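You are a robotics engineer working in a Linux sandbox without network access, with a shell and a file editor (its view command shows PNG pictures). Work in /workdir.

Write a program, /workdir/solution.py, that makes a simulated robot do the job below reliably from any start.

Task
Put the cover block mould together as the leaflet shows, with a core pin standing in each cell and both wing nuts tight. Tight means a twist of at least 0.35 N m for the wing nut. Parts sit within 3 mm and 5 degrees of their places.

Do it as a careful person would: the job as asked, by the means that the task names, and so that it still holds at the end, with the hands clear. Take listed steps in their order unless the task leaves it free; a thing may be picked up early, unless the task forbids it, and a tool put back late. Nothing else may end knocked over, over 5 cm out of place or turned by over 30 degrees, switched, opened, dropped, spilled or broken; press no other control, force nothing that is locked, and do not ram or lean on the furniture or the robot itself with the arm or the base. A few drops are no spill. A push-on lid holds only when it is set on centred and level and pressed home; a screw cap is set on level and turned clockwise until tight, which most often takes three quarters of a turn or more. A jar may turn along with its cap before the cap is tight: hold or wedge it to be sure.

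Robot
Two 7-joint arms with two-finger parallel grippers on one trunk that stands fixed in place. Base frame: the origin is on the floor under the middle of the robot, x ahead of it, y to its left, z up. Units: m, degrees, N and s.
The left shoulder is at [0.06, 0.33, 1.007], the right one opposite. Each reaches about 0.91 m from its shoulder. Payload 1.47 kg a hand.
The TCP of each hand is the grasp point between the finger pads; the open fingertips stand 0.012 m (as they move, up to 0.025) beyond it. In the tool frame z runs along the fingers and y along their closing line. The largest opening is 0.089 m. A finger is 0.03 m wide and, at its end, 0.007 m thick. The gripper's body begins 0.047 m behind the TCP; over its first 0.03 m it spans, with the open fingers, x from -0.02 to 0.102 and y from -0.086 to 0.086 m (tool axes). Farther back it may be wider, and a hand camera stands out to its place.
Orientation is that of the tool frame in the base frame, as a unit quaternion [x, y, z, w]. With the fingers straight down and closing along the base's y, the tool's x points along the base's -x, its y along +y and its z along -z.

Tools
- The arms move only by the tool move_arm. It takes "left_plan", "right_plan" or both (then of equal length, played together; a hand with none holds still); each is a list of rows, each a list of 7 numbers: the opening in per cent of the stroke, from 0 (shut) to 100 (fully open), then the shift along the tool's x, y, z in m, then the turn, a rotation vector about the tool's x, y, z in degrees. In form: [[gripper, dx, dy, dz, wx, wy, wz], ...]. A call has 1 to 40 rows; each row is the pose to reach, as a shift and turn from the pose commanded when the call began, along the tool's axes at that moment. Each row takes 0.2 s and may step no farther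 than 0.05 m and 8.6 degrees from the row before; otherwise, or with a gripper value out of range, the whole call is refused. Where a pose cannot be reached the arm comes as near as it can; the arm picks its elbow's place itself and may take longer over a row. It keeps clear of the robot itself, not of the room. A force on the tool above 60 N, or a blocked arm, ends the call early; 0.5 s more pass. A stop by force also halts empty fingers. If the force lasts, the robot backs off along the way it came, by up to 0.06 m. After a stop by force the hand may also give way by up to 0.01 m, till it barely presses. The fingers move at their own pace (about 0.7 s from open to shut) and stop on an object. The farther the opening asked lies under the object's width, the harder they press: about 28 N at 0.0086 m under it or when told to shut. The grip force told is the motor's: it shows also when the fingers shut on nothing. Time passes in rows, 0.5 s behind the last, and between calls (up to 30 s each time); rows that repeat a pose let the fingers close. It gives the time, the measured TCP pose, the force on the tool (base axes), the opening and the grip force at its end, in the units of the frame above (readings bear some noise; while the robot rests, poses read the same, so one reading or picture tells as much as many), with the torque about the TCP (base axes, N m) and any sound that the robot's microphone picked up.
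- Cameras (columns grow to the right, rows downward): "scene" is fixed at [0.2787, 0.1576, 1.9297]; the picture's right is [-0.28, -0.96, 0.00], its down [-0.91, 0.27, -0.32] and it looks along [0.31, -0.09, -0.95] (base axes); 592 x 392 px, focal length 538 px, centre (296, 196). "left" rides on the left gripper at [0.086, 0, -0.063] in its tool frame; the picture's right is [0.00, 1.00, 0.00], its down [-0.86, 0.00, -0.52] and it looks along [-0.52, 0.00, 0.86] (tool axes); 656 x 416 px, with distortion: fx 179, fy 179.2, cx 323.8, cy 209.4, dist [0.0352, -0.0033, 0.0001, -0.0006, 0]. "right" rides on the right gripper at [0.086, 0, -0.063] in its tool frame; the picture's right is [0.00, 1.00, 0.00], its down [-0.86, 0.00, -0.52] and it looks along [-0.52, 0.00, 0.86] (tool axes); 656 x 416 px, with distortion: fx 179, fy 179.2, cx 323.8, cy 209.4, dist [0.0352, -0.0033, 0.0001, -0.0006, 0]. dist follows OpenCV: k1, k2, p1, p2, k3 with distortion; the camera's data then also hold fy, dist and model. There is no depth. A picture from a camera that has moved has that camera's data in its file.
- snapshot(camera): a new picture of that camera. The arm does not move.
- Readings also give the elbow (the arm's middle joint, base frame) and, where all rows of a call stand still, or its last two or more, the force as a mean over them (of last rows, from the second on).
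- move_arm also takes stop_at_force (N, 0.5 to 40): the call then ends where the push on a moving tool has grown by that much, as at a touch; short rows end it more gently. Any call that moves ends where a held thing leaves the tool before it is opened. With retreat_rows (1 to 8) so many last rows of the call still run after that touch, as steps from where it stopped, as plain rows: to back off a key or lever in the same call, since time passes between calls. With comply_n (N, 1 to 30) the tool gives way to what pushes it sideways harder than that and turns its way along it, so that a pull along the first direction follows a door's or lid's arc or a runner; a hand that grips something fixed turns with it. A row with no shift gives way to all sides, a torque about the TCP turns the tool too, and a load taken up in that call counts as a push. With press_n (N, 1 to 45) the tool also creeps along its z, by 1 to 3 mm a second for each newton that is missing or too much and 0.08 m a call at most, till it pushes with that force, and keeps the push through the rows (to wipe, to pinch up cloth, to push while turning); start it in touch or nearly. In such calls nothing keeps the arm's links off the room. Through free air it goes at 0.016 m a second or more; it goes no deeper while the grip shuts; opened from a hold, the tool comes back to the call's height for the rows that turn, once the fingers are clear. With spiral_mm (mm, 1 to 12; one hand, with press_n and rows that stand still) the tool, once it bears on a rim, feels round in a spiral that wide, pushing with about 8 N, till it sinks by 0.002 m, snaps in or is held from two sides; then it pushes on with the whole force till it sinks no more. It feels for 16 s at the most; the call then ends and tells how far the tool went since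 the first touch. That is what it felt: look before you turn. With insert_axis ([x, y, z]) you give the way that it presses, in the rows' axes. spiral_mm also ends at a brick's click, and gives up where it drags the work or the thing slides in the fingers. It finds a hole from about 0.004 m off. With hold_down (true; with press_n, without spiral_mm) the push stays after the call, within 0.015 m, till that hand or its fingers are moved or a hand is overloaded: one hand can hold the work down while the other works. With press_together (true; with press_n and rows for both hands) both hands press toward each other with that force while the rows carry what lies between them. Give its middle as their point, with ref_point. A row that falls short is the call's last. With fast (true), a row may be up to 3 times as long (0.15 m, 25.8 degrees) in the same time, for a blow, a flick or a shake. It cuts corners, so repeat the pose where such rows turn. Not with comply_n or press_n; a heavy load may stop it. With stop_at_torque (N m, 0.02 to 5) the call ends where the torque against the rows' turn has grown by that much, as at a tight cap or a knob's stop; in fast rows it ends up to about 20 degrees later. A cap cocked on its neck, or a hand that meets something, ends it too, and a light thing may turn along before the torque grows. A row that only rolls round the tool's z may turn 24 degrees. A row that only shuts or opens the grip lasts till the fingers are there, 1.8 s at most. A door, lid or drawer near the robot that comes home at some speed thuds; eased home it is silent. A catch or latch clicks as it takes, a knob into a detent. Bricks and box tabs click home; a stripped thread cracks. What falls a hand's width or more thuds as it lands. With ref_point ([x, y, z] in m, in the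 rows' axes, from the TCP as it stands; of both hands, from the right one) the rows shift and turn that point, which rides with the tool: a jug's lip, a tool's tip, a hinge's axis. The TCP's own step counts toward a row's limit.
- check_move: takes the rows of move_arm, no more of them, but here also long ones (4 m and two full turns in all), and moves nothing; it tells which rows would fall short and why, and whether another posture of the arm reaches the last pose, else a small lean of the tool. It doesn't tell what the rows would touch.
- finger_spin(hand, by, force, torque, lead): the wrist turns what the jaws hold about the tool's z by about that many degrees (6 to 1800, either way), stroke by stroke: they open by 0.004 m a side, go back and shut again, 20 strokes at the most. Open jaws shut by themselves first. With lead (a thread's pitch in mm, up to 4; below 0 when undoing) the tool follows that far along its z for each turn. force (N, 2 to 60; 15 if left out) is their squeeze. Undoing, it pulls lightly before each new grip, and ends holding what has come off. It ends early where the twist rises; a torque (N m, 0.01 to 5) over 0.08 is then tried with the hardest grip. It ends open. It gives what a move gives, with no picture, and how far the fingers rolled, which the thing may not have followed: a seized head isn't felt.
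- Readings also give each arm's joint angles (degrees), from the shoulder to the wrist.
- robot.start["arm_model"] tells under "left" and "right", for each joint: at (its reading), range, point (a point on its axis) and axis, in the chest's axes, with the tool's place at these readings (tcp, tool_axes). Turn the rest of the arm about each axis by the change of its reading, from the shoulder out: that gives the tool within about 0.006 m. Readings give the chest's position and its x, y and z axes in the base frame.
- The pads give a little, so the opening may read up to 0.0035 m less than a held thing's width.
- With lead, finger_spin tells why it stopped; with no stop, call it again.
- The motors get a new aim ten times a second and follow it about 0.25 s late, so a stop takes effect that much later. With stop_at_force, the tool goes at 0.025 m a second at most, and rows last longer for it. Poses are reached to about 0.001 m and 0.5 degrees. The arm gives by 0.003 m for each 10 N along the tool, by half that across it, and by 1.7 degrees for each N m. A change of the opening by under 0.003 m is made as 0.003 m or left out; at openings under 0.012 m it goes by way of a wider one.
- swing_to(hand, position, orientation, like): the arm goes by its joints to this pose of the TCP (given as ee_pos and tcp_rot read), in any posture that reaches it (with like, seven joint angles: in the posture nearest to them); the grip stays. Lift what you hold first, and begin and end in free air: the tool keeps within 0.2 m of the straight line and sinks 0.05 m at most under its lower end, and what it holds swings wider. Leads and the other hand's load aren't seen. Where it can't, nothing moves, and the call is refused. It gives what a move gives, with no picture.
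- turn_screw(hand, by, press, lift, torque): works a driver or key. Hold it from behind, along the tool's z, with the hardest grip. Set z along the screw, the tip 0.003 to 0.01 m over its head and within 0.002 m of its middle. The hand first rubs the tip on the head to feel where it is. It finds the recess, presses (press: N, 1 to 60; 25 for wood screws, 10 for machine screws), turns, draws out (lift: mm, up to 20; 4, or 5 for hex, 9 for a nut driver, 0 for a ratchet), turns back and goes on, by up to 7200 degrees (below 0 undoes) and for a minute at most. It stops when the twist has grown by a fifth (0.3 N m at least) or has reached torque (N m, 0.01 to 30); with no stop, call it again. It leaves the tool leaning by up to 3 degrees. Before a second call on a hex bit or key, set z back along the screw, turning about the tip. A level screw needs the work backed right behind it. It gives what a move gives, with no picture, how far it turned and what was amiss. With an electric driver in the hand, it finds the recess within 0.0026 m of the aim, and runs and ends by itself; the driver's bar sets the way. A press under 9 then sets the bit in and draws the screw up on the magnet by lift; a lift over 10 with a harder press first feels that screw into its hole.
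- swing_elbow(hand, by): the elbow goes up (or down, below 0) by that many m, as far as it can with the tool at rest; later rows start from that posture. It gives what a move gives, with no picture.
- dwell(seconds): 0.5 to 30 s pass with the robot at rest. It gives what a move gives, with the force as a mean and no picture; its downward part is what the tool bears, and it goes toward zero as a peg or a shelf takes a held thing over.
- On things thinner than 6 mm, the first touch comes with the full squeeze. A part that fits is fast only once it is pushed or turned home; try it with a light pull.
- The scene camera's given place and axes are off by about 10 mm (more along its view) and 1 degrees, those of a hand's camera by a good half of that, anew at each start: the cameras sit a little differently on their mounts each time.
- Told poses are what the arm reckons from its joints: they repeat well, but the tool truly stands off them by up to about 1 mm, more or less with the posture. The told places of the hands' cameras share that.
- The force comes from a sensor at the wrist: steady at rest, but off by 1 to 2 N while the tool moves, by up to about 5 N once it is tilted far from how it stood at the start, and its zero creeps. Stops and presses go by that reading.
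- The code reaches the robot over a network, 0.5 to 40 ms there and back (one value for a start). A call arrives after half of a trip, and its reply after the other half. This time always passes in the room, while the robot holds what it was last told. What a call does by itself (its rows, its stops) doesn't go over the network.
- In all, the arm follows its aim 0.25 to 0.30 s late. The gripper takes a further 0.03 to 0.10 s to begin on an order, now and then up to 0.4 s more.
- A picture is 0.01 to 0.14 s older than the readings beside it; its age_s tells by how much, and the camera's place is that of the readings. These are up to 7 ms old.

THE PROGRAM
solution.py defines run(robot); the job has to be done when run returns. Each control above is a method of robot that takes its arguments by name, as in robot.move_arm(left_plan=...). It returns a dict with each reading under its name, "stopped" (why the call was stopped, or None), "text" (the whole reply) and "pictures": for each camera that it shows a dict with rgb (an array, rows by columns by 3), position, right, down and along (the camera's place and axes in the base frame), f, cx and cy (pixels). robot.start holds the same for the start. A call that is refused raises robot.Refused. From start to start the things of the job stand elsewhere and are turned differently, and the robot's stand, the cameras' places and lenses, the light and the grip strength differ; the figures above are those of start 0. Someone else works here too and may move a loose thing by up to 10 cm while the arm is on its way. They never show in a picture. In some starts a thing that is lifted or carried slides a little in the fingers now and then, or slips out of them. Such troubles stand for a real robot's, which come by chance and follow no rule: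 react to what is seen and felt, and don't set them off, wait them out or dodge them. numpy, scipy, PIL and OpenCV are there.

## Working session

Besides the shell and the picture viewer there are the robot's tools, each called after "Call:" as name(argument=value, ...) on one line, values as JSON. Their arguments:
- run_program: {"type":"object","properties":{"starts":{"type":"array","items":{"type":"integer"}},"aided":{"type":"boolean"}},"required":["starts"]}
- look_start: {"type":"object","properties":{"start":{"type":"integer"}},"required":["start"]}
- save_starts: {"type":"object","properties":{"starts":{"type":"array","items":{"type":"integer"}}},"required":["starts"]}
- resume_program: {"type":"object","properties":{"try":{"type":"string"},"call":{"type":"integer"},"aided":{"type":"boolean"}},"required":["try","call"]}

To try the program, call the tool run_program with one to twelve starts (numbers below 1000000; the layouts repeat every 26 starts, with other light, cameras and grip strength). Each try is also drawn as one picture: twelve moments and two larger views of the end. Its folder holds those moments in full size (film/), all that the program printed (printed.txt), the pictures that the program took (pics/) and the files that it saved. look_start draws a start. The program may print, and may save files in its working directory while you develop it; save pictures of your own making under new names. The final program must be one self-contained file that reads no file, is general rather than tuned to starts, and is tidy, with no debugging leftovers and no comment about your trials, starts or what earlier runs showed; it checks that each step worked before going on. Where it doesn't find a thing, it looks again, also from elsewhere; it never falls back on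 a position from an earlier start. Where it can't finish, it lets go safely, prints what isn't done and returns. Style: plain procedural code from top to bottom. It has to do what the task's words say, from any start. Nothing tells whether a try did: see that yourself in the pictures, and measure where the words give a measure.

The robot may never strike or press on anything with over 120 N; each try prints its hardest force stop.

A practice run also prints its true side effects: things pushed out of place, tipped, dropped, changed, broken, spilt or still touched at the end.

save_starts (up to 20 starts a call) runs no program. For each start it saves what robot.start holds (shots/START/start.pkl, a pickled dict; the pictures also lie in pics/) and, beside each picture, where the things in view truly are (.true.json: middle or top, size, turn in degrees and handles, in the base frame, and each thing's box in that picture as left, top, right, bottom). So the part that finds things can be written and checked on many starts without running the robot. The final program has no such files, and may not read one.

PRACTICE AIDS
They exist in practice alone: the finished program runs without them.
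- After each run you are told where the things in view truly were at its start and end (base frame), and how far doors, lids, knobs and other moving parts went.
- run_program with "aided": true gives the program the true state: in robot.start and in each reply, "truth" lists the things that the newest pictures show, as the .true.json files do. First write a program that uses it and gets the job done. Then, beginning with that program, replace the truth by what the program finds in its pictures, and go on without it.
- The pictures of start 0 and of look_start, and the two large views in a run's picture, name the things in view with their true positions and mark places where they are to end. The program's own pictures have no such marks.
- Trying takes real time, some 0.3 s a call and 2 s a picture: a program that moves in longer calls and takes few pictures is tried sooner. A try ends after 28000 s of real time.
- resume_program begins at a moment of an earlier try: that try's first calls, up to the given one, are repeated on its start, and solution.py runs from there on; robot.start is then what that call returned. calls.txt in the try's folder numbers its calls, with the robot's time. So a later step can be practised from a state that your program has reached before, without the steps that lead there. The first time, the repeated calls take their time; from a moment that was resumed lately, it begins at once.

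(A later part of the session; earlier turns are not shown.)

```bash
cd /workdir && cat build.sh && wc -l src/*.py && cat src/p1_shapes.py
```

```text
#!/bin/bash
# build.sh dev|final
cd /workdir
if [ "$1" = final ]; then cat src/p*.py | grep -v '# dev$' > solution.py; else cat src/p*.py dev/hook.py > solution.py; fi
python3 -m py_compile solution.py && wc -l solution.py
  268 src/p1_shapes.py
  433 src/p2_vision.py
  232 src/p3_motion.py
  149 src/p4_survey.py
  164 src/p5_plan.py
  279 src/p6_job.py
 1525 total
"""Puts the cover block mould together: sides, dividers, end blocks, wing nuts, core pins.

Things are found by colour and outline in the hand cameras, which are first calibrated on the
mould's base plate. Poses are 4 x 4 matrices in the base frame, in metres and degrees.
"""
from functools import cache
from itertools import islice, product

import cv2
import numpy as np
from scipy.optimize import linear_sum_assignment
from scipy.spatial import ConvexHull
from scipy.spatial.transform import Rotation

HANDS = ("left", "right")
MIRROR = {"left": 1, "right": -1}
UP = np.array([0.0, 0.0, 1.0])

# The robot.
SHOULDER = {"left": np.array([0.06, 0.33, 1.007]), "right": np.array([0.06, -0.33, 1.007])}
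UPPER_ARM, FOREARM = 0.2977, 0.3512
ELBOW_OFFSET, ELBOW_STRAIGHT = 10.2, 22.9
WRIST_BEHIND, WRIST_ASIDE = 0.247, 0.076
STRETCH_RANGE = (0.25, 0.644)
ROLL_LIMIT, LEAN_LIMIT = 160.0, 62.0
STROKE = 0.0887
CAMERA_AT = np.array([0.086, 0.0, -0.063])
CLEAR_SIGHT = np.array([-0.34, 0.0, 0.94])

# The mould's proportions in millimetres; its true size is measured.
PLATE_THICKNESS = 16.0
CELL_PITCH = 56.0
STUD_X, STUD_HEIGHT = 103.0, 62.0
THREAD_PITCH = 1.5
RACK_FLOOR, RACK_SLOT_X = 6.0, 25.0
BLOCK_HEIGHT = 49.6
PIN_DEPTH = 12.0

# The leaflet's steps in order: each part's places on the plate as (x, y, z, heading).
PLACES = {
    "side": [(0, 36, 0, 180), (0, -36, 0, 0)],
    "divider": [(-CELL_PITCH / 2, 0, 0, 0), (CELL_PITCH / 2, 0, 0, 0)],
    "block": [(-STUD_X, 0, 0, 0), (STUD_X, 0, 0, 0)],
    "nut": [(-STUD_X, 0, BLOCK_HEIGHT, 0), (STUD_X, 0, BLOCK_HEIGHT, 0)],
    "pin": [(-CELL_PITCH, 0, -PIN_DEPTH, 0), (0, 0, -PIN_DEPTH, 0), (CELL_PITCH, 0, -PIN_DEPTH, 0)],
}
# How far above its place a part first meets the mould, and the turn after which it looks the same.
ENTRY = {"side": 12.0, "divider": 40.0, "block": STUD_HEIGHT, "nut": STUD_HEIGHT - BLOCK_HEIGHT, "pin": PIN_DEPTH}
SYMMETRY = {"side": 360, "divider": 180, "block": 180, "nut": 180, "pin": 30}

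# Where a part can be held: the turn that puts the closing line (y) across it, the width between
# the pads, the point held, and how far the fingertips reach beyond that point.
ACROSS_X, ACROSS_Y, ACROSS_Z = (0, 0, 90), (0, 0, 0), (90, 0, 0)
WING_SPAN, HUB_WIDTH, PIN_HEAD = 50.6, 22.0, (0, 0, 66)
HOLDS = {
    "side": [(ACROSS_Y, 22, (0, 0, 26), 12), (ACROSS_Z, 40, (0, 0, 20), 8)],
    "divider": [(ACROSS_X, 6, (0, 0, 50), 9), (ACROSS_Y, 26, (0, 0, 52), 7), (ACROSS_Y, 56.8, (0, 0, 28), 7)],
    "block": [(ACROSS_X, 44, (0, y, 35), 12) for y in (0, -18, 18)]
             + [(across, width, (x, 0, z), 9) for x in (-12, 12)
                for across, width, z in ((ACROSS_Y, 49, 15), (ACROSS_Z, BLOCK_HEIGHT, BLOCK_HEIGHT / 2))],
    "nut": [(ACROSS_X, WING_SPAN, (0, 0, 17), 10), (ACROSS_Y, 4.2, (-19, 0, 20), 5), (ACROSS_Y, 4.2, (19, 0, 20), 5)],
    "pin": [((0, 0, heading), 18, PIN_HEAD, 9) for heading in range(0, 180, 30)],
}
# The turns in which a part lies still when it has fallen over, those nearest to being stood up first.
FALLEN = {"side": [(0, 90, 0), (0, -90, 0), (90, 0, 0), (-90, 0, 0)], "divider": [(0, 90, 0)], "pin": [(0, 85, 0)],
          "block": [(59, 0, 0), (0, 90, 0), (180, 0, 0)], "nut": [(108, 0, 0)]}
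# Tilts at which a part can be let go, each with the turn that it then drops into.
UPRIGHT = (0, 0, 0)
SETTLES = {"block": [((0, 25, 0), UPRIGHT), ((22, 0, 0), UPRIGHT), ((78, 0, 0), (59, 0, 0))],
           "nut": [((30, 0, 0), UPRIGHT)]}

PIN_DROP = 0.002
HOVER = 0.06
OVER_MOULD = 0.095
SNUG_TWIST, TIGHT_TWIST = 0.2, 0.55

# Half the length and width of the bench top round the plate. Walls stand behind it and to its right.
BENCH = np.array([0.60, 0.42])

# What is known so far: the robot's last reply, the calibration, the shapes and the things.
world = {}


# ---------------------------------------------------------------- poses

def frame(position=(0, 0, 0), turn=(0, 0, 0)):
    pose = np.eye(4)
    pose[:3, :3] = cv2.Rodrigues(np.radians(np.asarray(turn, float)))[0]
    pose[:3, 3] = position
    return pose


def apply(pose, points):
    return np.asarray(points) @ pose[:3, :3].T + pose[:3, 3]


def inverse(pose):
    return np.linalg.inv(pose)


def turn_of(pose):
    return Rotation.from_matrix(pose[:3, :3]).as_rotvec(degrees=True)


def moved(pose, shift=(0, 0, 0), turn=(0, 0, 0)):
    """The pose turned about its own origin and shifted, both along the base's axes."""
    result = frame(turn=turn) @ pose
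    result[:3, 3] = pose[:3, 3] + shift
    return result


def raised(pose, height):
    return moved(pose, height * UP)


def backed(pose, distance):
    """A pose of the tool, drawn back along its fingers."""
    return pose @ frame((0, 0, -distance))


def enlarged(growth):
    return np.diag([1 + growth, 1 + growth, 1 + growth, 1])


def bearing(vector):
    return np.degrees(np.arctan2(vector[1], vector[0]))


def angle_between(a, b):
    return np.degrees(np.arctan2(np.linalg.norm(np.cross(a, b)), np.dot(a, b)))


def wrap(angle):
    return (angle + 180.0) % 360.0 - 180.0


def unit(vectors):
    return vectors / np.maximum(np.linalg.norm(vectors, axis=-1, keepdims=True), 1e-12)


def mm(length):
    """A length of the mould's proportions at its measured size, in metres."""
    return np.asarray(length, float) * 0.001 * world["scale"]


# ---------------------------------------------------------------- shapes

def box(x0, x1, y0, y1, z0, z1):
    return np.array([[x, y, z] for x in (x0, x1) for y in (y0, y1) for z in (z0, z1)], float)


def ring(x, y, z, radius, corners=16):
    angle = np.arange(corners) * 2 * np.pi / corners
    return np.column_stack([x + radius * np.cos(angle), y + radius * np.sin(angle), np.full(corners, z)])


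def lathe(x, y, profile):
    return np.vstack([ring(x, y, z, radius) for radius, z in profile])


def mirrored(half_thickness, outline):
    """A solid that is symmetric in x and y, from one half of its outline in (y, z)."""
    return np.array([[x, side * y, z] for x in (-half_thickness, half_thickness)
                     for side in (-1, 1) for y, z in outline], float)


def hull_planes(corners):
    planes = ConvexHull(corners).equations
    return planes[np.unique(planes.round(5), axis=0, return_index=True)[1]]


def make_shape(solids, marks=(), spacing=0.003):
    """A shape of convex solids, with points along their edges and along outlines on top faces.

    Each row of "edges" holds a point, the edge's direction and the normals of its two faces.
    """
    planes = [hull_planes(solid) for solid in solids]
    lines = [(a, b, UP, UP) for mark in marks for a, b in zip(mark, np.roll(mark, 1, axis=0))]
    for solid in solids:
        hull = ConvexHull(solid)
        normals = hull.equations[:, :3]
        for face, neighbours in enumerate(hull.neighbors):
            for opposite, other in enumerate(neighbours):
                if other > face and normals[face] @ normals[other] < 0.9999:
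                    a, b = solid[np.delete(hull.simplices[face], opposite)]
                    lines.append((a, b, normals[face], normals[other]))
    edges = []
    for a, b, first, second in lines:
        count = max(1, round(np.linalg.norm(b - a) / spacing))
        edges += [(a + (b - a) * (k + 0.5) / count, unit(b - a), first, second) for k in range(count)]
    edges = np.array(edges)
    buried = np.zeros(len(edges), bool)
    for face, other in ((2, 3), (3, 2)):
        beside = edges[:, 0] + 0.0003 * edges[:, face] - 0.0001 * edges[:, other]
        for plane in planes:
            buried |= (beside @ plane[:, :3].T + plane[:, 3]).max(axis=1) < 0
    corners = np.vstack(solids)
    return {"solids": solids, "planes": planes, "edges": edges[~buried], "corners": corners,
            "points": np.vstack([corners, edges[:, 0]]), "half": np.ptp(corners, axis=0) / 2,
            "inner": np.vstack([(solid + solid.mean(axis=0)) / 2 for solid in solids]),
            "middle": (corners.min(axis=0) + corners.max(axis=0)) / 2,
            "radius": np.linalg.norm(np.ptp(corners, axis=0)) / 2}


def build_shapes():
    """Each thing stands upright on the origin of its frame; the plate's origin is in its top."""
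    wing = [(9, 2.7), (13.2, 2.7), (21.3, 10), (25, 15), (25, 19.4), (22.5, 24.5), (16.3, 24.5), (9, 11.9)]
    tab = mirrored(3, [(13, 40), (13, 57), (10, 60)])
    slab = box(-150, 150, -70, 70, -PLATE_THICKNESS, 0)
    designs = {
        "slab": ([slab], [], 8),
        "plate": ([slab] + [lathe(x, 0, [(5, 0), (5, STUD_HEIGHT)]) for x in (-STUD_X, STUD_X)]
                  + [lathe(x, y, [(4, 0), (4, 11)]) for x in (-CELL_PITCH, CELL_PITCH) for y in (-38, 38)],
                  [[(-55, -67, 0), (55, -67, 0), (55, -53, 0), (-55, -53, 0)]], 6),
        "side": ([box(-125, 125, -11, 7, 0, 40)]
                 + [box(a, b, 7, 11, 0, 40) for a, b in ((-125, -32), (-24, 24), (32, 125))],
                 [ring(x, -2, 40, 5.5) for x in (-CELL_PITCH, CELL_PITCH)], 4),
        "divider": ([mirrored(3, [(25.5, 0), (28.4, 3), (28.4, 40)]), tab], [], 2),
        "block": ([mirrored(22, [(20.5, 0), (24.5, 4), (24.5, 39.5)]), box(-22, 22, -46, 46, 39.5, 49.6)],
                  [ring(0, 0, 49.6, 6.2)], 3),
        "nut": ([lathe(0, 0, [(11.8, 0), (9.7, 12)])]
                + [[(side * x, y, z) for x, z in wing for y in (-2.1, 2.1)] for side in (-1, 1)],
                [ring(0, 0, 12, 5.3)], 2),
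        "pin": ([lathe(0, 0, [(2.8, 0), (4, 2), (4, 56)]), lathe(0, 0, [(9, 56), (9, 74.5), (7.5, 76)])], [], 3),
        "divider pair": ([solid + [x, 0, RACK_FLOOR] for x in (-RACK_SLOT_X, RACK_SLOT_X)
                          for solid in (mirrored(3, [(28.4, 14), (28.4, 40)]), tab)], [], 2),
        "divider rack": ([box(a, b, -35, 35, 0, 20) for a, b in ((-46, -29), (-21, 21), (29, 46))], [], 10),
        "pin rack": ([box(-72, 72, -18, 18, 0, 28)], [], 10),
        "cube": ([box(-25, 25, -25, 25, 0, 40)], [], 10),
        "leaflet foot": ([box(-210, 210, -12, 12, 0, 4)], [], 50),
        "leaflet": ([[(x, y, z) for x in (-210, 210) for y, z in ((-96, 0), (45, 265), (96, 0))]], [], 10),
    }
    world["shapes"] = {kind: make_shape([mm(s) for s in solids], [mm(m) for m in marks], 0.001 * spacing)
                       for kind, (solids, marks, spacing) in designs.items()}
    right, back = BENCH + 0.04
    world["shapes"]["walls"] = make_shape([box(right, 1, -1, 1, 0, 1), box(-1, 1, back, 1, 0, 1)], spacing=1)
    world["shapes"]["bench"] = make_shape([box(-1, 1, -1, 1, -1, 0)], spacing=2)


def distance_to(shape, points):
    """How far points lie outside a shape; negative within it."""
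    return np.min([(points @ planes[:, :3].T + planes[:, 3]).max(axis=-1) for planes in shape["planes"]], axis=0)


def fingertip(gap):
    """How far the fingertips stand beyond the TCP; they swing on links as they close."""
    return np.sqrt(0.055 ** 2 - (gap / 2 - 0.0089) ** 2) - 0.030


def gripper_solids(gap):
    """Fingers, knuckles, links and palm in the tool frame."""
    pad, tip = gap / 2, fingertip(gap)
    finger = [box(-0.015, 0.015, pad, pad + 0.007, tip - 0.018, tip),
              box(-0.016, 0.016, pad, pad + 0.012, tip - 0.042, tip - 0.018),
              np.vstack([box(-0.016, 0.016, pad, pad + 0.020, tip - 0.045, tip - 0.038),
                         box(-0.008, 0.008, pad, pad + 0.036, tip - 0.070, tip - 0.052),
                         box(-0.008, 0.008, 0.012, 0.060 + 0.6 * pad, -0.085, -0.070),
                         box(-0.018, 0.018, 0.011, 0.030, -0.085, -0.070)])]
    return finger + [solid * [1, -1, 1] for solid in finger] + [box(-0.022, 0.022, -0.045, 0.045, -0.085, -0.047)]


@cache
def hand_shape(gap_mm):
    """The gripper with its body, the wrist and the camera on its stalk."""
    body = lathe(0, 0, [(0.034, -0.07), (0.045, -0.12), (0.055, -0.30)])
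    camera = box(0.068, 0.104, -0.018, 0.018, -0.082, -0.045)
    stalk = np.vstack([camera, box(0.03, 0.05, -0.01, 0.01, -0.17, -0.14)])
    return make_shape(gripper_solids(0.001 * gap_mm) + [body, stalk], spacing=0.008)
```

```bash
cd /workdir && cat src/p2_vision.py
```

```text
# ---------------------------------------------------------------- cameras

def make_view(picture, hand, reply):
    axes = np.column_stack([picture["right"], picture["down"], picture["along"]])
    rgb = picture["rgb"].astype(np.float32)
    opponent = np.array([[0.33, 0.33, 0.33], [0.9, -0.9, 0.0], [0.5, 0.5, -1.0]], np.float32)
    view = {"hand": hand, "size": np.array(rgb.shape[1::-1]),
            "told": frame(picture["position"], Rotation.from_matrix(axes).as_rotvec(degrees=True)),
            "focal": np.array([picture["f"], picture.get("fy", picture["f"])]),
            "centre": np.array([picture["cx"], picture["cy"]]) - 0.5,
            "dist": picture.get("dist", np.zeros(5)),
            "contrast": cv2.GaussianBlur(rgb, (0, 0), 0.6) @ opponent.T,
            "log": np.log(cv2.GaussianBlur(rgb, (0, 0), 0.6) + 6.0), "gripper": []}
    if hand in HANDS:
        view["gripper"] = [apply(tool_pose(hand, reply), solid)
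                           for solid in gripper_solids(reply[hand + "_finger_gap"])]
    return view


def look(hand):
    return make_view(world["robot"].snapshot(camera=hand)["pictures"][hand], hand, world["reply"])


def camera_pose(view):
    return moved(view["told"], world["offset"][view["hand"]]) @ world["mount"][view["hand"]]


def project(view, points):
    """Pixels of points that are given in the camera's frame."""
    flat = points[..., :2] / np.maximum(points[..., 2:], 1e-3)
    x, y = flat[..., 0], flat[..., 1]
    k1, k2, p1, p2 = view["dist"][:4]
    r2 = np.minimum(x * x + y * y, 7.0)
    radial = 1 + k1 * r2 + k2 * r2 * r2 + 2 * np.clip(p1 * y + p2 * x, -0.01, 0.01)
    return np.stack([x * radial + p2 * r2, y * radial + p1 * r2], axis=-1) * view["focal"] + view["centre"]


def pixels_of(view, points):
    return project(view, apply(inverse(camera_pose(view)), points))


def in_picture(view, pixels, border=3):
    return ((pixels >= border) & (pixels <= view["size"] - 1 - border)).all(axis=-1)


def sample(image, pixels):
    count = pixels.size // 2
    rows = np.resize(np.clip(pixels, -9, 9999).astype(np.float32), (count // 256 + 1, 256, 2))
    values = cv2.remap(image, rows, None, cv2.INTER_LINEAR).reshape(-1, *image.shape[2:])
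    return values[:count].reshape(pixels.shape[:-1] + image.shape[2:])


def hidden(points, eye, solids):
    """Which points the convex solids, given by their planes, hide from the eye."""
    result = np.zeros(len(points), bool)
    for planes in solids:
        at_point = points @ planes[:, :3].T + planes[:, 3] + 1e-5
        change = at_point - (planes[:, :3] @ eye + planes[:, 3])
        crossing = at_point / np.where(change == 0, 1e-12, change)
        enter = np.where(change >= 0, crossing, 0).max(axis=1)
        leave = np.where(change < 0, crossing, 1).min(axis=1)
        result |= np.maximum(enter, 0) < np.minimum(leave, 1)
    return result


def silhouette(view, solids):
    """An image that is 1 where convex solids, given by points of the base frame, cover the view."""
    covered, back = np.zeros(view["size"][::-1], np.uint8), inverse(camera_pose(view))
    for solid in solids:
        points = apply(back, solid)
        if points[:, 2].max() > 0.01:
            outline = cv2.convexHull(np.int32(np.clip(project(view, points[points[:, 2] > 0]), -9999, 9999).round()))
            cv2.polylines(cv2.fillConvexPoly(covered, outline, 1), [outline], True, 1, 3)
    return covered


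def unobstructed(view, points, things):
    """Which points of the base frame the view shows past the gripper and the given things."""
    eye = camera_pose(view)[:3, 3]
    pixels = pixels_of(view, points)
    clear = in_picture(view, pixels) & (sample(silhouette(view, view["gripper"]), pixels) == 0)
    rays = unit(points - eye)
    for thing in things:
        shape, back = world["shapes"][thing["kind"]], inverse(thing["pose"])
        near = clear & (np.linalg.norm(np.cross(rays, middle_of(thing) - eye), axis=1) < shape["radius"])
        clear[near] = ~hidden(apply(back, points[near]), apply(back, eye), shape["planes"])
    return clear


def middle_of(thing):
    return apply(thing["pose"], world["shapes"][thing["kind"]]["middle"])


def things_but(*excluded):
    return [thing for thing in world["things"]
            if thing["pose"] is not None and not any(thing is other for other in excluded)]


# ---------------------------------------------------------------- fitting outlines

def match_edges(view, shape, in_camera, others, reach):
    """Looks up to reach pixels across each visible edge of the shape for an edge in the picture."""
    points, along, first, second = shape["edges"].transpose(1, 0, 2)
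    eye = inverse(in_camera)[:3, 3]
    sight = unit(eye - points)
    facing = np.sort([(first * sight).sum(axis=1), (second * sight).sum(axis=1)], axis=0)
    bend = (first * second).sum(axis=1)
    outline = (facing[0] <= 0) & (facing[1] > 0)
    keep = outline | ((facing[0] > 0.25) & ((bend < 0.5) | (bend > 0.99999)))
    keep[keep] = ~hidden(points[keep], eye, shape["planes"])
    keep[keep] = unobstructed(view, apply(camera_pose(view) @ in_camera, points[keep]), others)
    if keep.sum() < 4:
        return None
    points = points[keep]
    pixels = project(view, apply(in_camera, points))
    tangent = unit(project(view, apply(in_camera, points + 1e-4 * along[keep])) - pixels)
    normal = tangent[:, ::-1] * [1, -1]
    steps = np.arange(-reach - 1.5, reach + 1.6, 0.5)
    across = pixels[:, None] + steps[:, None] * normal[:, None]
    profile = np.mean([sample(view["contrast"], across + k * tangent[:, None]) for k in (-1, 0, 1)], axis=0)
    slope = np.linalg.norm(profile[:, 3:] - profile[:, :-3], axis=2)
    inside = in_picture(view, across, 1)
    slope *= inside[:, 3:] & inside[:, :-3]
    before, here, after = slope[:, :-2], slope[:, 1:-1], slope[:, 2:]
    offsets = steps[1:-4] + 0.75
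    merit = np.sqrt(here) * np.exp(-0.7 * (offsets / reach) ** 2) * ((here >= before) & (here > after))
    best = np.arange(len(points)), merit.argmax(axis=1)
    curve = np.minimum(before[best] - 2 * here[best] + after[best], -1e-6)
    offset = offsets[best[1]] + np.clip(0.25 * (before[best] - after[best]) / curve, -0.25, 0.25)
    strength = here[best] * (merit[best] > 0)
    return {"view": view, "points": points, "normal": normal, "target": pixels + offset[:, None] * normal,
            "weight": strength ** 2 / (strength ** 2 + 6.0 ** 2), "outline": outline[keep]}


def fit_edges(kind, views, place, spread, others, reaches):
    """Adjusts parameters until the shape's edges lie on those of the pictures.

    place(parameters, view) is the shape's pose in that camera, and spread is how far each
    parameter is expected to lie from zero. Also returns the share of the outline that was found.
    """
    spread = np.asarray(spread, float)
    x = np.zeros(len(spread))
    for reach in reaches:
        matches = [match_edges(view, world["shapes"][kind], place(x * spread, view), others, reach)
                   for view in views]
        matches = [match for match in matches if match]
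        if not matches:
            return x * spread, 0.0
        strength = np.concatenate([match["weight"] for match in matches])
        error = edge_errors(matches, place, x * spread)
        slopes = np.column_stack([(edge_errors(matches, place, (x + 0.01 * step) * spread) - error) / 0.01
                                  for step in np.eye(len(x))])
        change = np.zeros(len(x))
        for tolerance in np.array([1.0, 0.6, 0.4, 0.25, 0.25, 0.25]) * reach:
            weight = strength / (1 + ((error + slopes @ change) / tolerance) ** 2) / reach
            weighted = slopes.T * weight
            change = np.linalg.solve(weighted @ slopes + np.eye(len(x)), -weighted @ error - x)
        x += change
    outline = np.concatenate([match["outline"] for match in matches])
    found = (np.abs(error + slopes @ change) < 0.9) & (strength > 0.4)
    return x * spread, (found & outline).sum() / max(outline.sum(), 12)


def edge_errors(matches, place, parameters):
    return np.concatenate([((project(m["view"], apply(place(parameters, m["view"]), m["points"])) - m["target"])
                            * m["normal"]).sum(axis=1) for m in matches])


def fit_pose(kind, pose, views, others, shift, turn, growth=0.0, reaches=(5, 3, 2, 2), axes=np.eye(3)):
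    """Refines a pose, given its doubt along (m) and about (degrees) the axes, and in size."""
    middle = frame(world["shapes"][kind]["middle"])
    centred, back = pose @ middle, inverse(middle)

    def adjusted(x):
        return moved(centred, axes @ x[:3], axes @ x[3:6]) @ back @ enlarged(x[6])

    x, support = fit_edges(kind, views, lambda x, view: inverse(camera_pose(view)) @ adjusted(x),
                           [*shift, *turn, growth], others, reaches)
    return adjusted(x), support


def calibrate(kind, views, reaches):
    """Fits the plate's pose and size, how the hand cameras sit on their mounts, and how far the arms disagree."""
    plate = world["plate"]

    def remount(x, hand):
        return frame(*x[8:].reshape(2, 2, 3)[HANDS.index(hand)])

    def place(x, view):
        camera = moved(camera_pose(view), MIRROR[view["hand"]] * x[5:8]) @ remount(x, view["hand"])
        return inverse(camera) @ moved(plate["pose"], x[:3], x[3] * UP) @ enlarged(x[4])

    spread = [0.02, 0.02, 0.02, 4.0, 0.06] + 3 * [0.0007] + 2 * [0.005, 0.005, 0.005, 0.6, 0.6, 0.6]
    x, support = fit_edges(kind, views, place, spread, things_but(plate), reaches)
    for hand in HANDS:
        world["mount"][hand] = world["mount"][hand] @ remount(x, hand)
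        world["offset"][hand] = world["offset"][hand] + MIRROR[hand] * x[5:8]
    world["scale"] *= 1 + x[4]
    build_shapes()
    set_plate(moved(plate["pose"], x[:3], x[3] * UP))
    return support


def forget_calibration():
    """Starts from the robot's own figures. Until the plate is seen, the wall is taken to be near."""
    cameras = HANDS + ("scene",)
    world.update(scale=1.0, mount=dict.fromkeys(cameras, np.eye(4)), offset=dict.fromkeys(cameras, np.zeros(3)),
                 bench=frame((0.65, 0.2, 0.74), (0, 0, -90)))
    world["plate"]["pose"] = None
    build_shapes()


def set_plate(pose):
    world["plate"]["pose"] = pose
    world["bench"] = raised(pose, -mm(PLATE_THICKNESS))


# ---------------------------------------------------------------- searching by colour

def grid(extent, cell, height=0.0):
    x, y = (cell * np.arange(-round(half / cell), round(half / cell) + 1) for half in extent)
    return np.stack(np.broadcast_arrays(x, y[:, None], height), axis=-1)


def ramp(values, low, high):
    return np.clip((values - low) / (high - low), 0, 1)


def against_wood(view):
    """The logarithms of red, green and blue, each relative to the bench's wood."""
    if "wood" not in view:
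        points = apply(world["bench"], grid(0.9 * BENCH, 0.015, 0.001)).reshape(-1, 3)
        points = points[unobstructed(view, points, things_but())]
        points = points[np.argsort(np.linalg.norm(points - view["told"][:3, 3], axis=1))[:1200]]
        colours = sample(view["log"], pixels_of(view, points)) if len(points) > 30 else view["log"][100]
        warm = np.argsort(colours[:, 0] - colours[:, 2])[len(colours) // 3:]
        view["wood"] = np.median(colours[warm], axis=0)
    return (view["log"] - view["wood"]).transpose(2, 0, 1)


def greenness(view):
    r, g, b = against_wood(view)
    return (g - r + 0.3 * (g - b)) * ramp(g - b, -0.44, -0.32)


def colour_classes(view):
    r, g, b = against_wood(view)
    light = (r + g + b) / 3
    green = ramp(greenness(view), 0.18, 0.28)
    blue = ramp(b - r, 0.6, 0.9) * ramp(b - g, 0.25, 0.4)
    red = ramp(r - g, 0.35, 0.55)
    brass = ramp(g - b + 0.5 * (r - g), 0.2, 0.45) * ramp(r - g, -0.1, 0.0) * (1 - red)
    plain = (1 - green) * (1 - blue)
    grey = plain * ramp(b - r, 0.08, 0.26) * ramp(light, -1.1, -0.6)
    dark = plain * ramp(b - r, -0.15, 0.1) * ramp(-light, 0.4, 0.8)
    return {"slab": green, "block": blue, "pin": red, "nut": brass, "side": grey, "cube": grey,
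            "divider": dark, "divider pair": dark, "leaflet": grey, "leaflet foot": grey * ramp(light, -0.6, 0.2)}


def likeness(view, kind):
    """How much each pixel has the colour of the kind."""
    if "classes" not in view:
        view["classes"] = colour_classes(view)
    return view["classes"][kind]


def unexplained(view, kind, others):
    """The kind's colour in a view, dimmed where it may belong to a thing that is known already."""
    alike = [apply(thing["pose"], world["shapes"][thing["kind"]]["points"])
             for thing in others if thing["kind"] in (kind, "leaflet")]
    return likeness(view, kind) * np.float32(1 - 0.75 * silhouette(view, alike))


def plate_outline(view):
    """The view with nothing in it but the filled outline of the largest patch that is as green as the plate."""
    green = cv2.GaussianBlur(greenness(view), (0, 0), 1.0)
    on_plate = sample(green, pixels_of(view, apply(world["plate"]["pose"], grid((0.1, 0.04), 0.005))))
    mask = cv2.morphologyEx(np.uint8(green > 0.6 * np.percentile(on_plate, 60)), cv2.MORPH_OPEN, np.ones((3, 3)))
    patches = cv2.findContours(mask, cv2.RETR_EXTERNAL, cv2.CHAIN_APPROX_SIMPLE)[0]
    filled = np.zeros_like(view["contrast"])
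    if patches:
        cv2.fillConvexPoly(filled, cv2.convexHull(max(patches, key=cv2.contourArea)), (100, 0, 0))
    return dict(view, contrast=cv2.GaussianBlur(filled, (0, 0), 1.0))


def colour_only(view, kind):
    """The view with nothing in it but the kind's colour, and without print or other fine detail."""
    image = cv2.morphologyEx(likeness(view, kind), cv2.MORPH_CLOSE, np.ones((5, 5)))
    return dict(view, contrast=cv2.merge([60 * cv2.GaussianBlur(image, (0, 0), 1.0)] * 3))


def likeness_at(views, images, points, others):
    """What the views that show the points say of their colour; near and steep views count most."""
    flat = points.reshape(-1, 3)
    total, weights = np.zeros(len(flat)), np.full(len(flat), 0.05)
    for view, image in zip(views, images):
        seen = np.linalg.norm(flat - view["told"][:3, 3], axis=1) < 0.004 * view["focal"][0]
        seen[seen] = unobstructed(view, flat[seen], others)
        rays = flat[seen] - view["told"][:3, 3]
        weight = view["focal"][0] / 179 * np.abs(rays[:, 2]) / np.linalg.norm(rays, axis=1) ** 3
        total[seen] += weight * sample(image, pixels_of(view, flat[seen]))
        weights[seen] += weight
    return np.float32(total / weights).reshape(points.shape[:-1])


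def search(kind, views, centre, extent, rests, others, cell=0.003, sweep=180):
    """Yields (score, pose), best first, of where the shape is full of its colour and has none round it.

    The rests are the ways in which it may stand on the centre's frame; headings up to sweep are tried.
    """
    shape = world["shapes"][kind]
    images = [unexplained(view, kind, others) for view in views]
    screens = [thing for thing in others if thing["kind"] == "leaflet"]
    places = grid(extent, cell)
    best, choice, poses = np.zeros(places.shape[:2]), np.zeros(places.shape[:2], int), []
    for rest in rests:
        corners = apply(rest, shape["corners"])
        radius = np.linalg.norm(corners[:, :2], axis=1).max()
        heights = corners[:, 2].min() + np.ptp(corners[:, 2]) * np.array([0.3, 0.8, 0.97])
        layers = [likeness_at(views, images, apply(centre, places + z * UP), screens) for z in heights]
        window = np.array([grid([radius + 4 * cell] * 2, cell, z) for z in heights])
        for heading in np.arange(-sweep, sweep, np.clip(round(140 * cell / radius), 4, 15)):
            pose = frame(turn=heading * UP) @ rest
            outside = distance_to(shape, apply(inverse(pose), window)) / cell
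            inner, outer = ramp(-outside, -0.3, 0.1), (outside > 0.5) & (outside < 4)
            kernels = np.float32(inner / inner.sum() - outer / outer.sum())
            score = sum(cv2.filter2D(layer, -1, kernel, borderType=cv2.BORDER_REPLICATE)
                        for layer, kernel in zip(layers, kernels))
            choice[score > best] = len(poses)
            best = np.maximum(best, score)
            poses.append(pose)
    peaks = np.argwhere((best == cv2.dilate(best, np.ones((7, 7)))) & (best > 0.08))
    for row, column in sorted(peaks, key=lambda peak: -best[tuple(peak)])[:15]:
        yield best[row, column], centre @ frame(places[row, column]) @ poses[choice[row, column]]


def grooves_seen(pose, views, others):
    """How plainly a side's grooves and bores show dark where this pose has them."""
    hollows = [(28, 11, z) for z in range(8, 36, 4)] + 2 * [(28, 9, 40), (56, -5, 40)]
    hollows = np.vstack([hollows, np.multiply(hollows, [-1, 1, 1])])
    points = mm([hollows, hollows + [10, 0, 0], hollows - [10, 0, 0]])
    total = 0.0
    for view in views:
        sight = apply(inverse(pose), view["told"][:3, 3]) - points[0]
        facing = np.where(hollows[:, 2] == 40, sight[:, 2], sight[:, 1]) / np.linalg.norm(sight, axis=1) ** 2
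        hollow, *flanks = sample(view["log"], pixels_of(view, apply(pose, points))).mean(axis=-1)
        darker = np.clip(np.minimum(*flanks) - hollow, -0.1, 0.4) - 0.1
        total += (darker * np.maximum(facing - 0.7, 0))[unobstructed(view, apply(pose, points[0]), others)].sum()
    return total


def grooved_way_round(pose, views, others):
    return max(pose, pose @ frame(turn=180 * UP), key=lambda option: grooves_seen(option, views, others))


def clearance(shape, pose, things, enough=0.03):
    """The least distance between a shape and the things, up to what is enough."""
    least = enough
    for thing in things:
        other = world["shapes"].get(thing["kind"]) or hand_shape(round(1000 * STROKE))
        relative = inverse(thing["pose"]) @ pose
        for a, b, between in ((shape, other, relative), (other, shape, inverse(relative))):
            if np.linalg.norm(apply(between, a["middle"]) - b["middle"]) < a["radius"] + b["radius"] + enough:
                points = apply(between, a["points"])
                points = points[(np.abs(points - b["middle"]) < b["half"] + max(least, 0)).all(axis=1)]
                least = distance_to(b, points).min(initial=least)
    return least


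def overlaps(shape, pose, things):
    """Whether much of the shape lies within one of the things."""
    return any(np.mean(distance_to(world["shapes"][thing["kind"]], apply(inverse(thing["pose"]) @ pose, shape["inner"])) < 0) > 0.2
               for thing in things)


def best_views(views, point, count=8):
    showing = [view for view in views if unobstructed(view, point[None], [])[0]]
    return sorted(showing, key=lambda view: np.linalg.norm(view["told"][:3, 3] - point))[:count]


def detect(kind, views, centre, extent, rests, others):
    """The things of a kind that both colour and outline show, the most convincing first."""
    shape, found, things = world["shapes"][kind], [], []
    for score, rough in search(kind, views, centre, extent, rests, others):
        if score < 0.15 or overlaps(shape, rough, others):
            continue
        near = best_views(views, apply(rough, shape["middle"]))
        for shift in ((0, 0, 0), (0.007, 0, 0), (-0.007, 0, 0), (0, 0.007, 0), (0, -0.007, 0)):
            pose, support = fit_pose(kind, moved(rough, shift), near, others, (0.004, 0.004, 0.0003), (0, 0, 6))
            if support > (0.3 if kind == "pin" else 0.48) and score * support > 0.15:
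                found.append((score * support ** 2, pose))
            if support > 0.6:
                break
    for _, pose in sorted(found, key=lambda entry: -entry[0]):
        if clearance(shape, pose, things) > -0.001 and not overlaps(shape, pose, things + others):
            things.append({"kind": kind, "pose": grooved_way_round(pose, views, others) if kind == "side" else pose})
    return things


def detect_leaflet(views):
    found = []
    for score, foot in search("leaflet foot", views, world["bench"] @ frame((0, 0.2, 0)), (0.35, 0.13),
                              [np.eye(4)], [], cell=0.005, sweep=32):
        pose = foot @ frame(mm((0, 84, 0)))
        for pictures, reaches in (([colour_only(view, "leaflet") for view in views], (14, 10, 6)), (views, (6, 4, 2))):
            pose, support = fit_pose("leaflet", pose, pictures, [], (0.02, 0.01, 0), (0, 0, 3), 0.05, reaches)
        found.append((score * support, {"kind": "leaflet", "pose": pose}))
    return [thing for quality, thing in sorted(found, key=lambda entry: -entry[0])[:1] if quality > 0.05]


def colour_share(kind, pose, views, others):
    """How much of what the views show of a pose has the kind's colour."""
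    points = apply(pose, world["shapes"][kind]["inner"])
    colours = np.concatenate([sample(likeness(view, kind), pixels_of(view, points))[unobstructed(view, points, others)]
                              for view in views])
    return colours.sum() / max(len(colours), 1)


def recognise(part, guesses, views, shift, turn, axes=np.eye(3)):
    """The part's pose near one of the guesses, of which the first is the likeliest; None if the views show none."""
    kind, others = part["kind"], things_but(part)
    best, most = None, 0.0
    for number, guess in enumerate(guesses):
        pose, support = fit_pose(kind, guess, views, others, shift, turn, reaches=(8, 5, 3, 2, 2), axes=axes)
        colour = colour_share(kind, pose, views, others)
        merit = support - (0.35 if colour > 0.3 else 0.65) - 0.15 * (number > 0)
        if number == 0 or merit > most: log("   recognise", kind, number, support, colour, pose)  # dev
        if merit > most:
            best, most = pose, merit
        if most > 0.5:
            break
    return best
```

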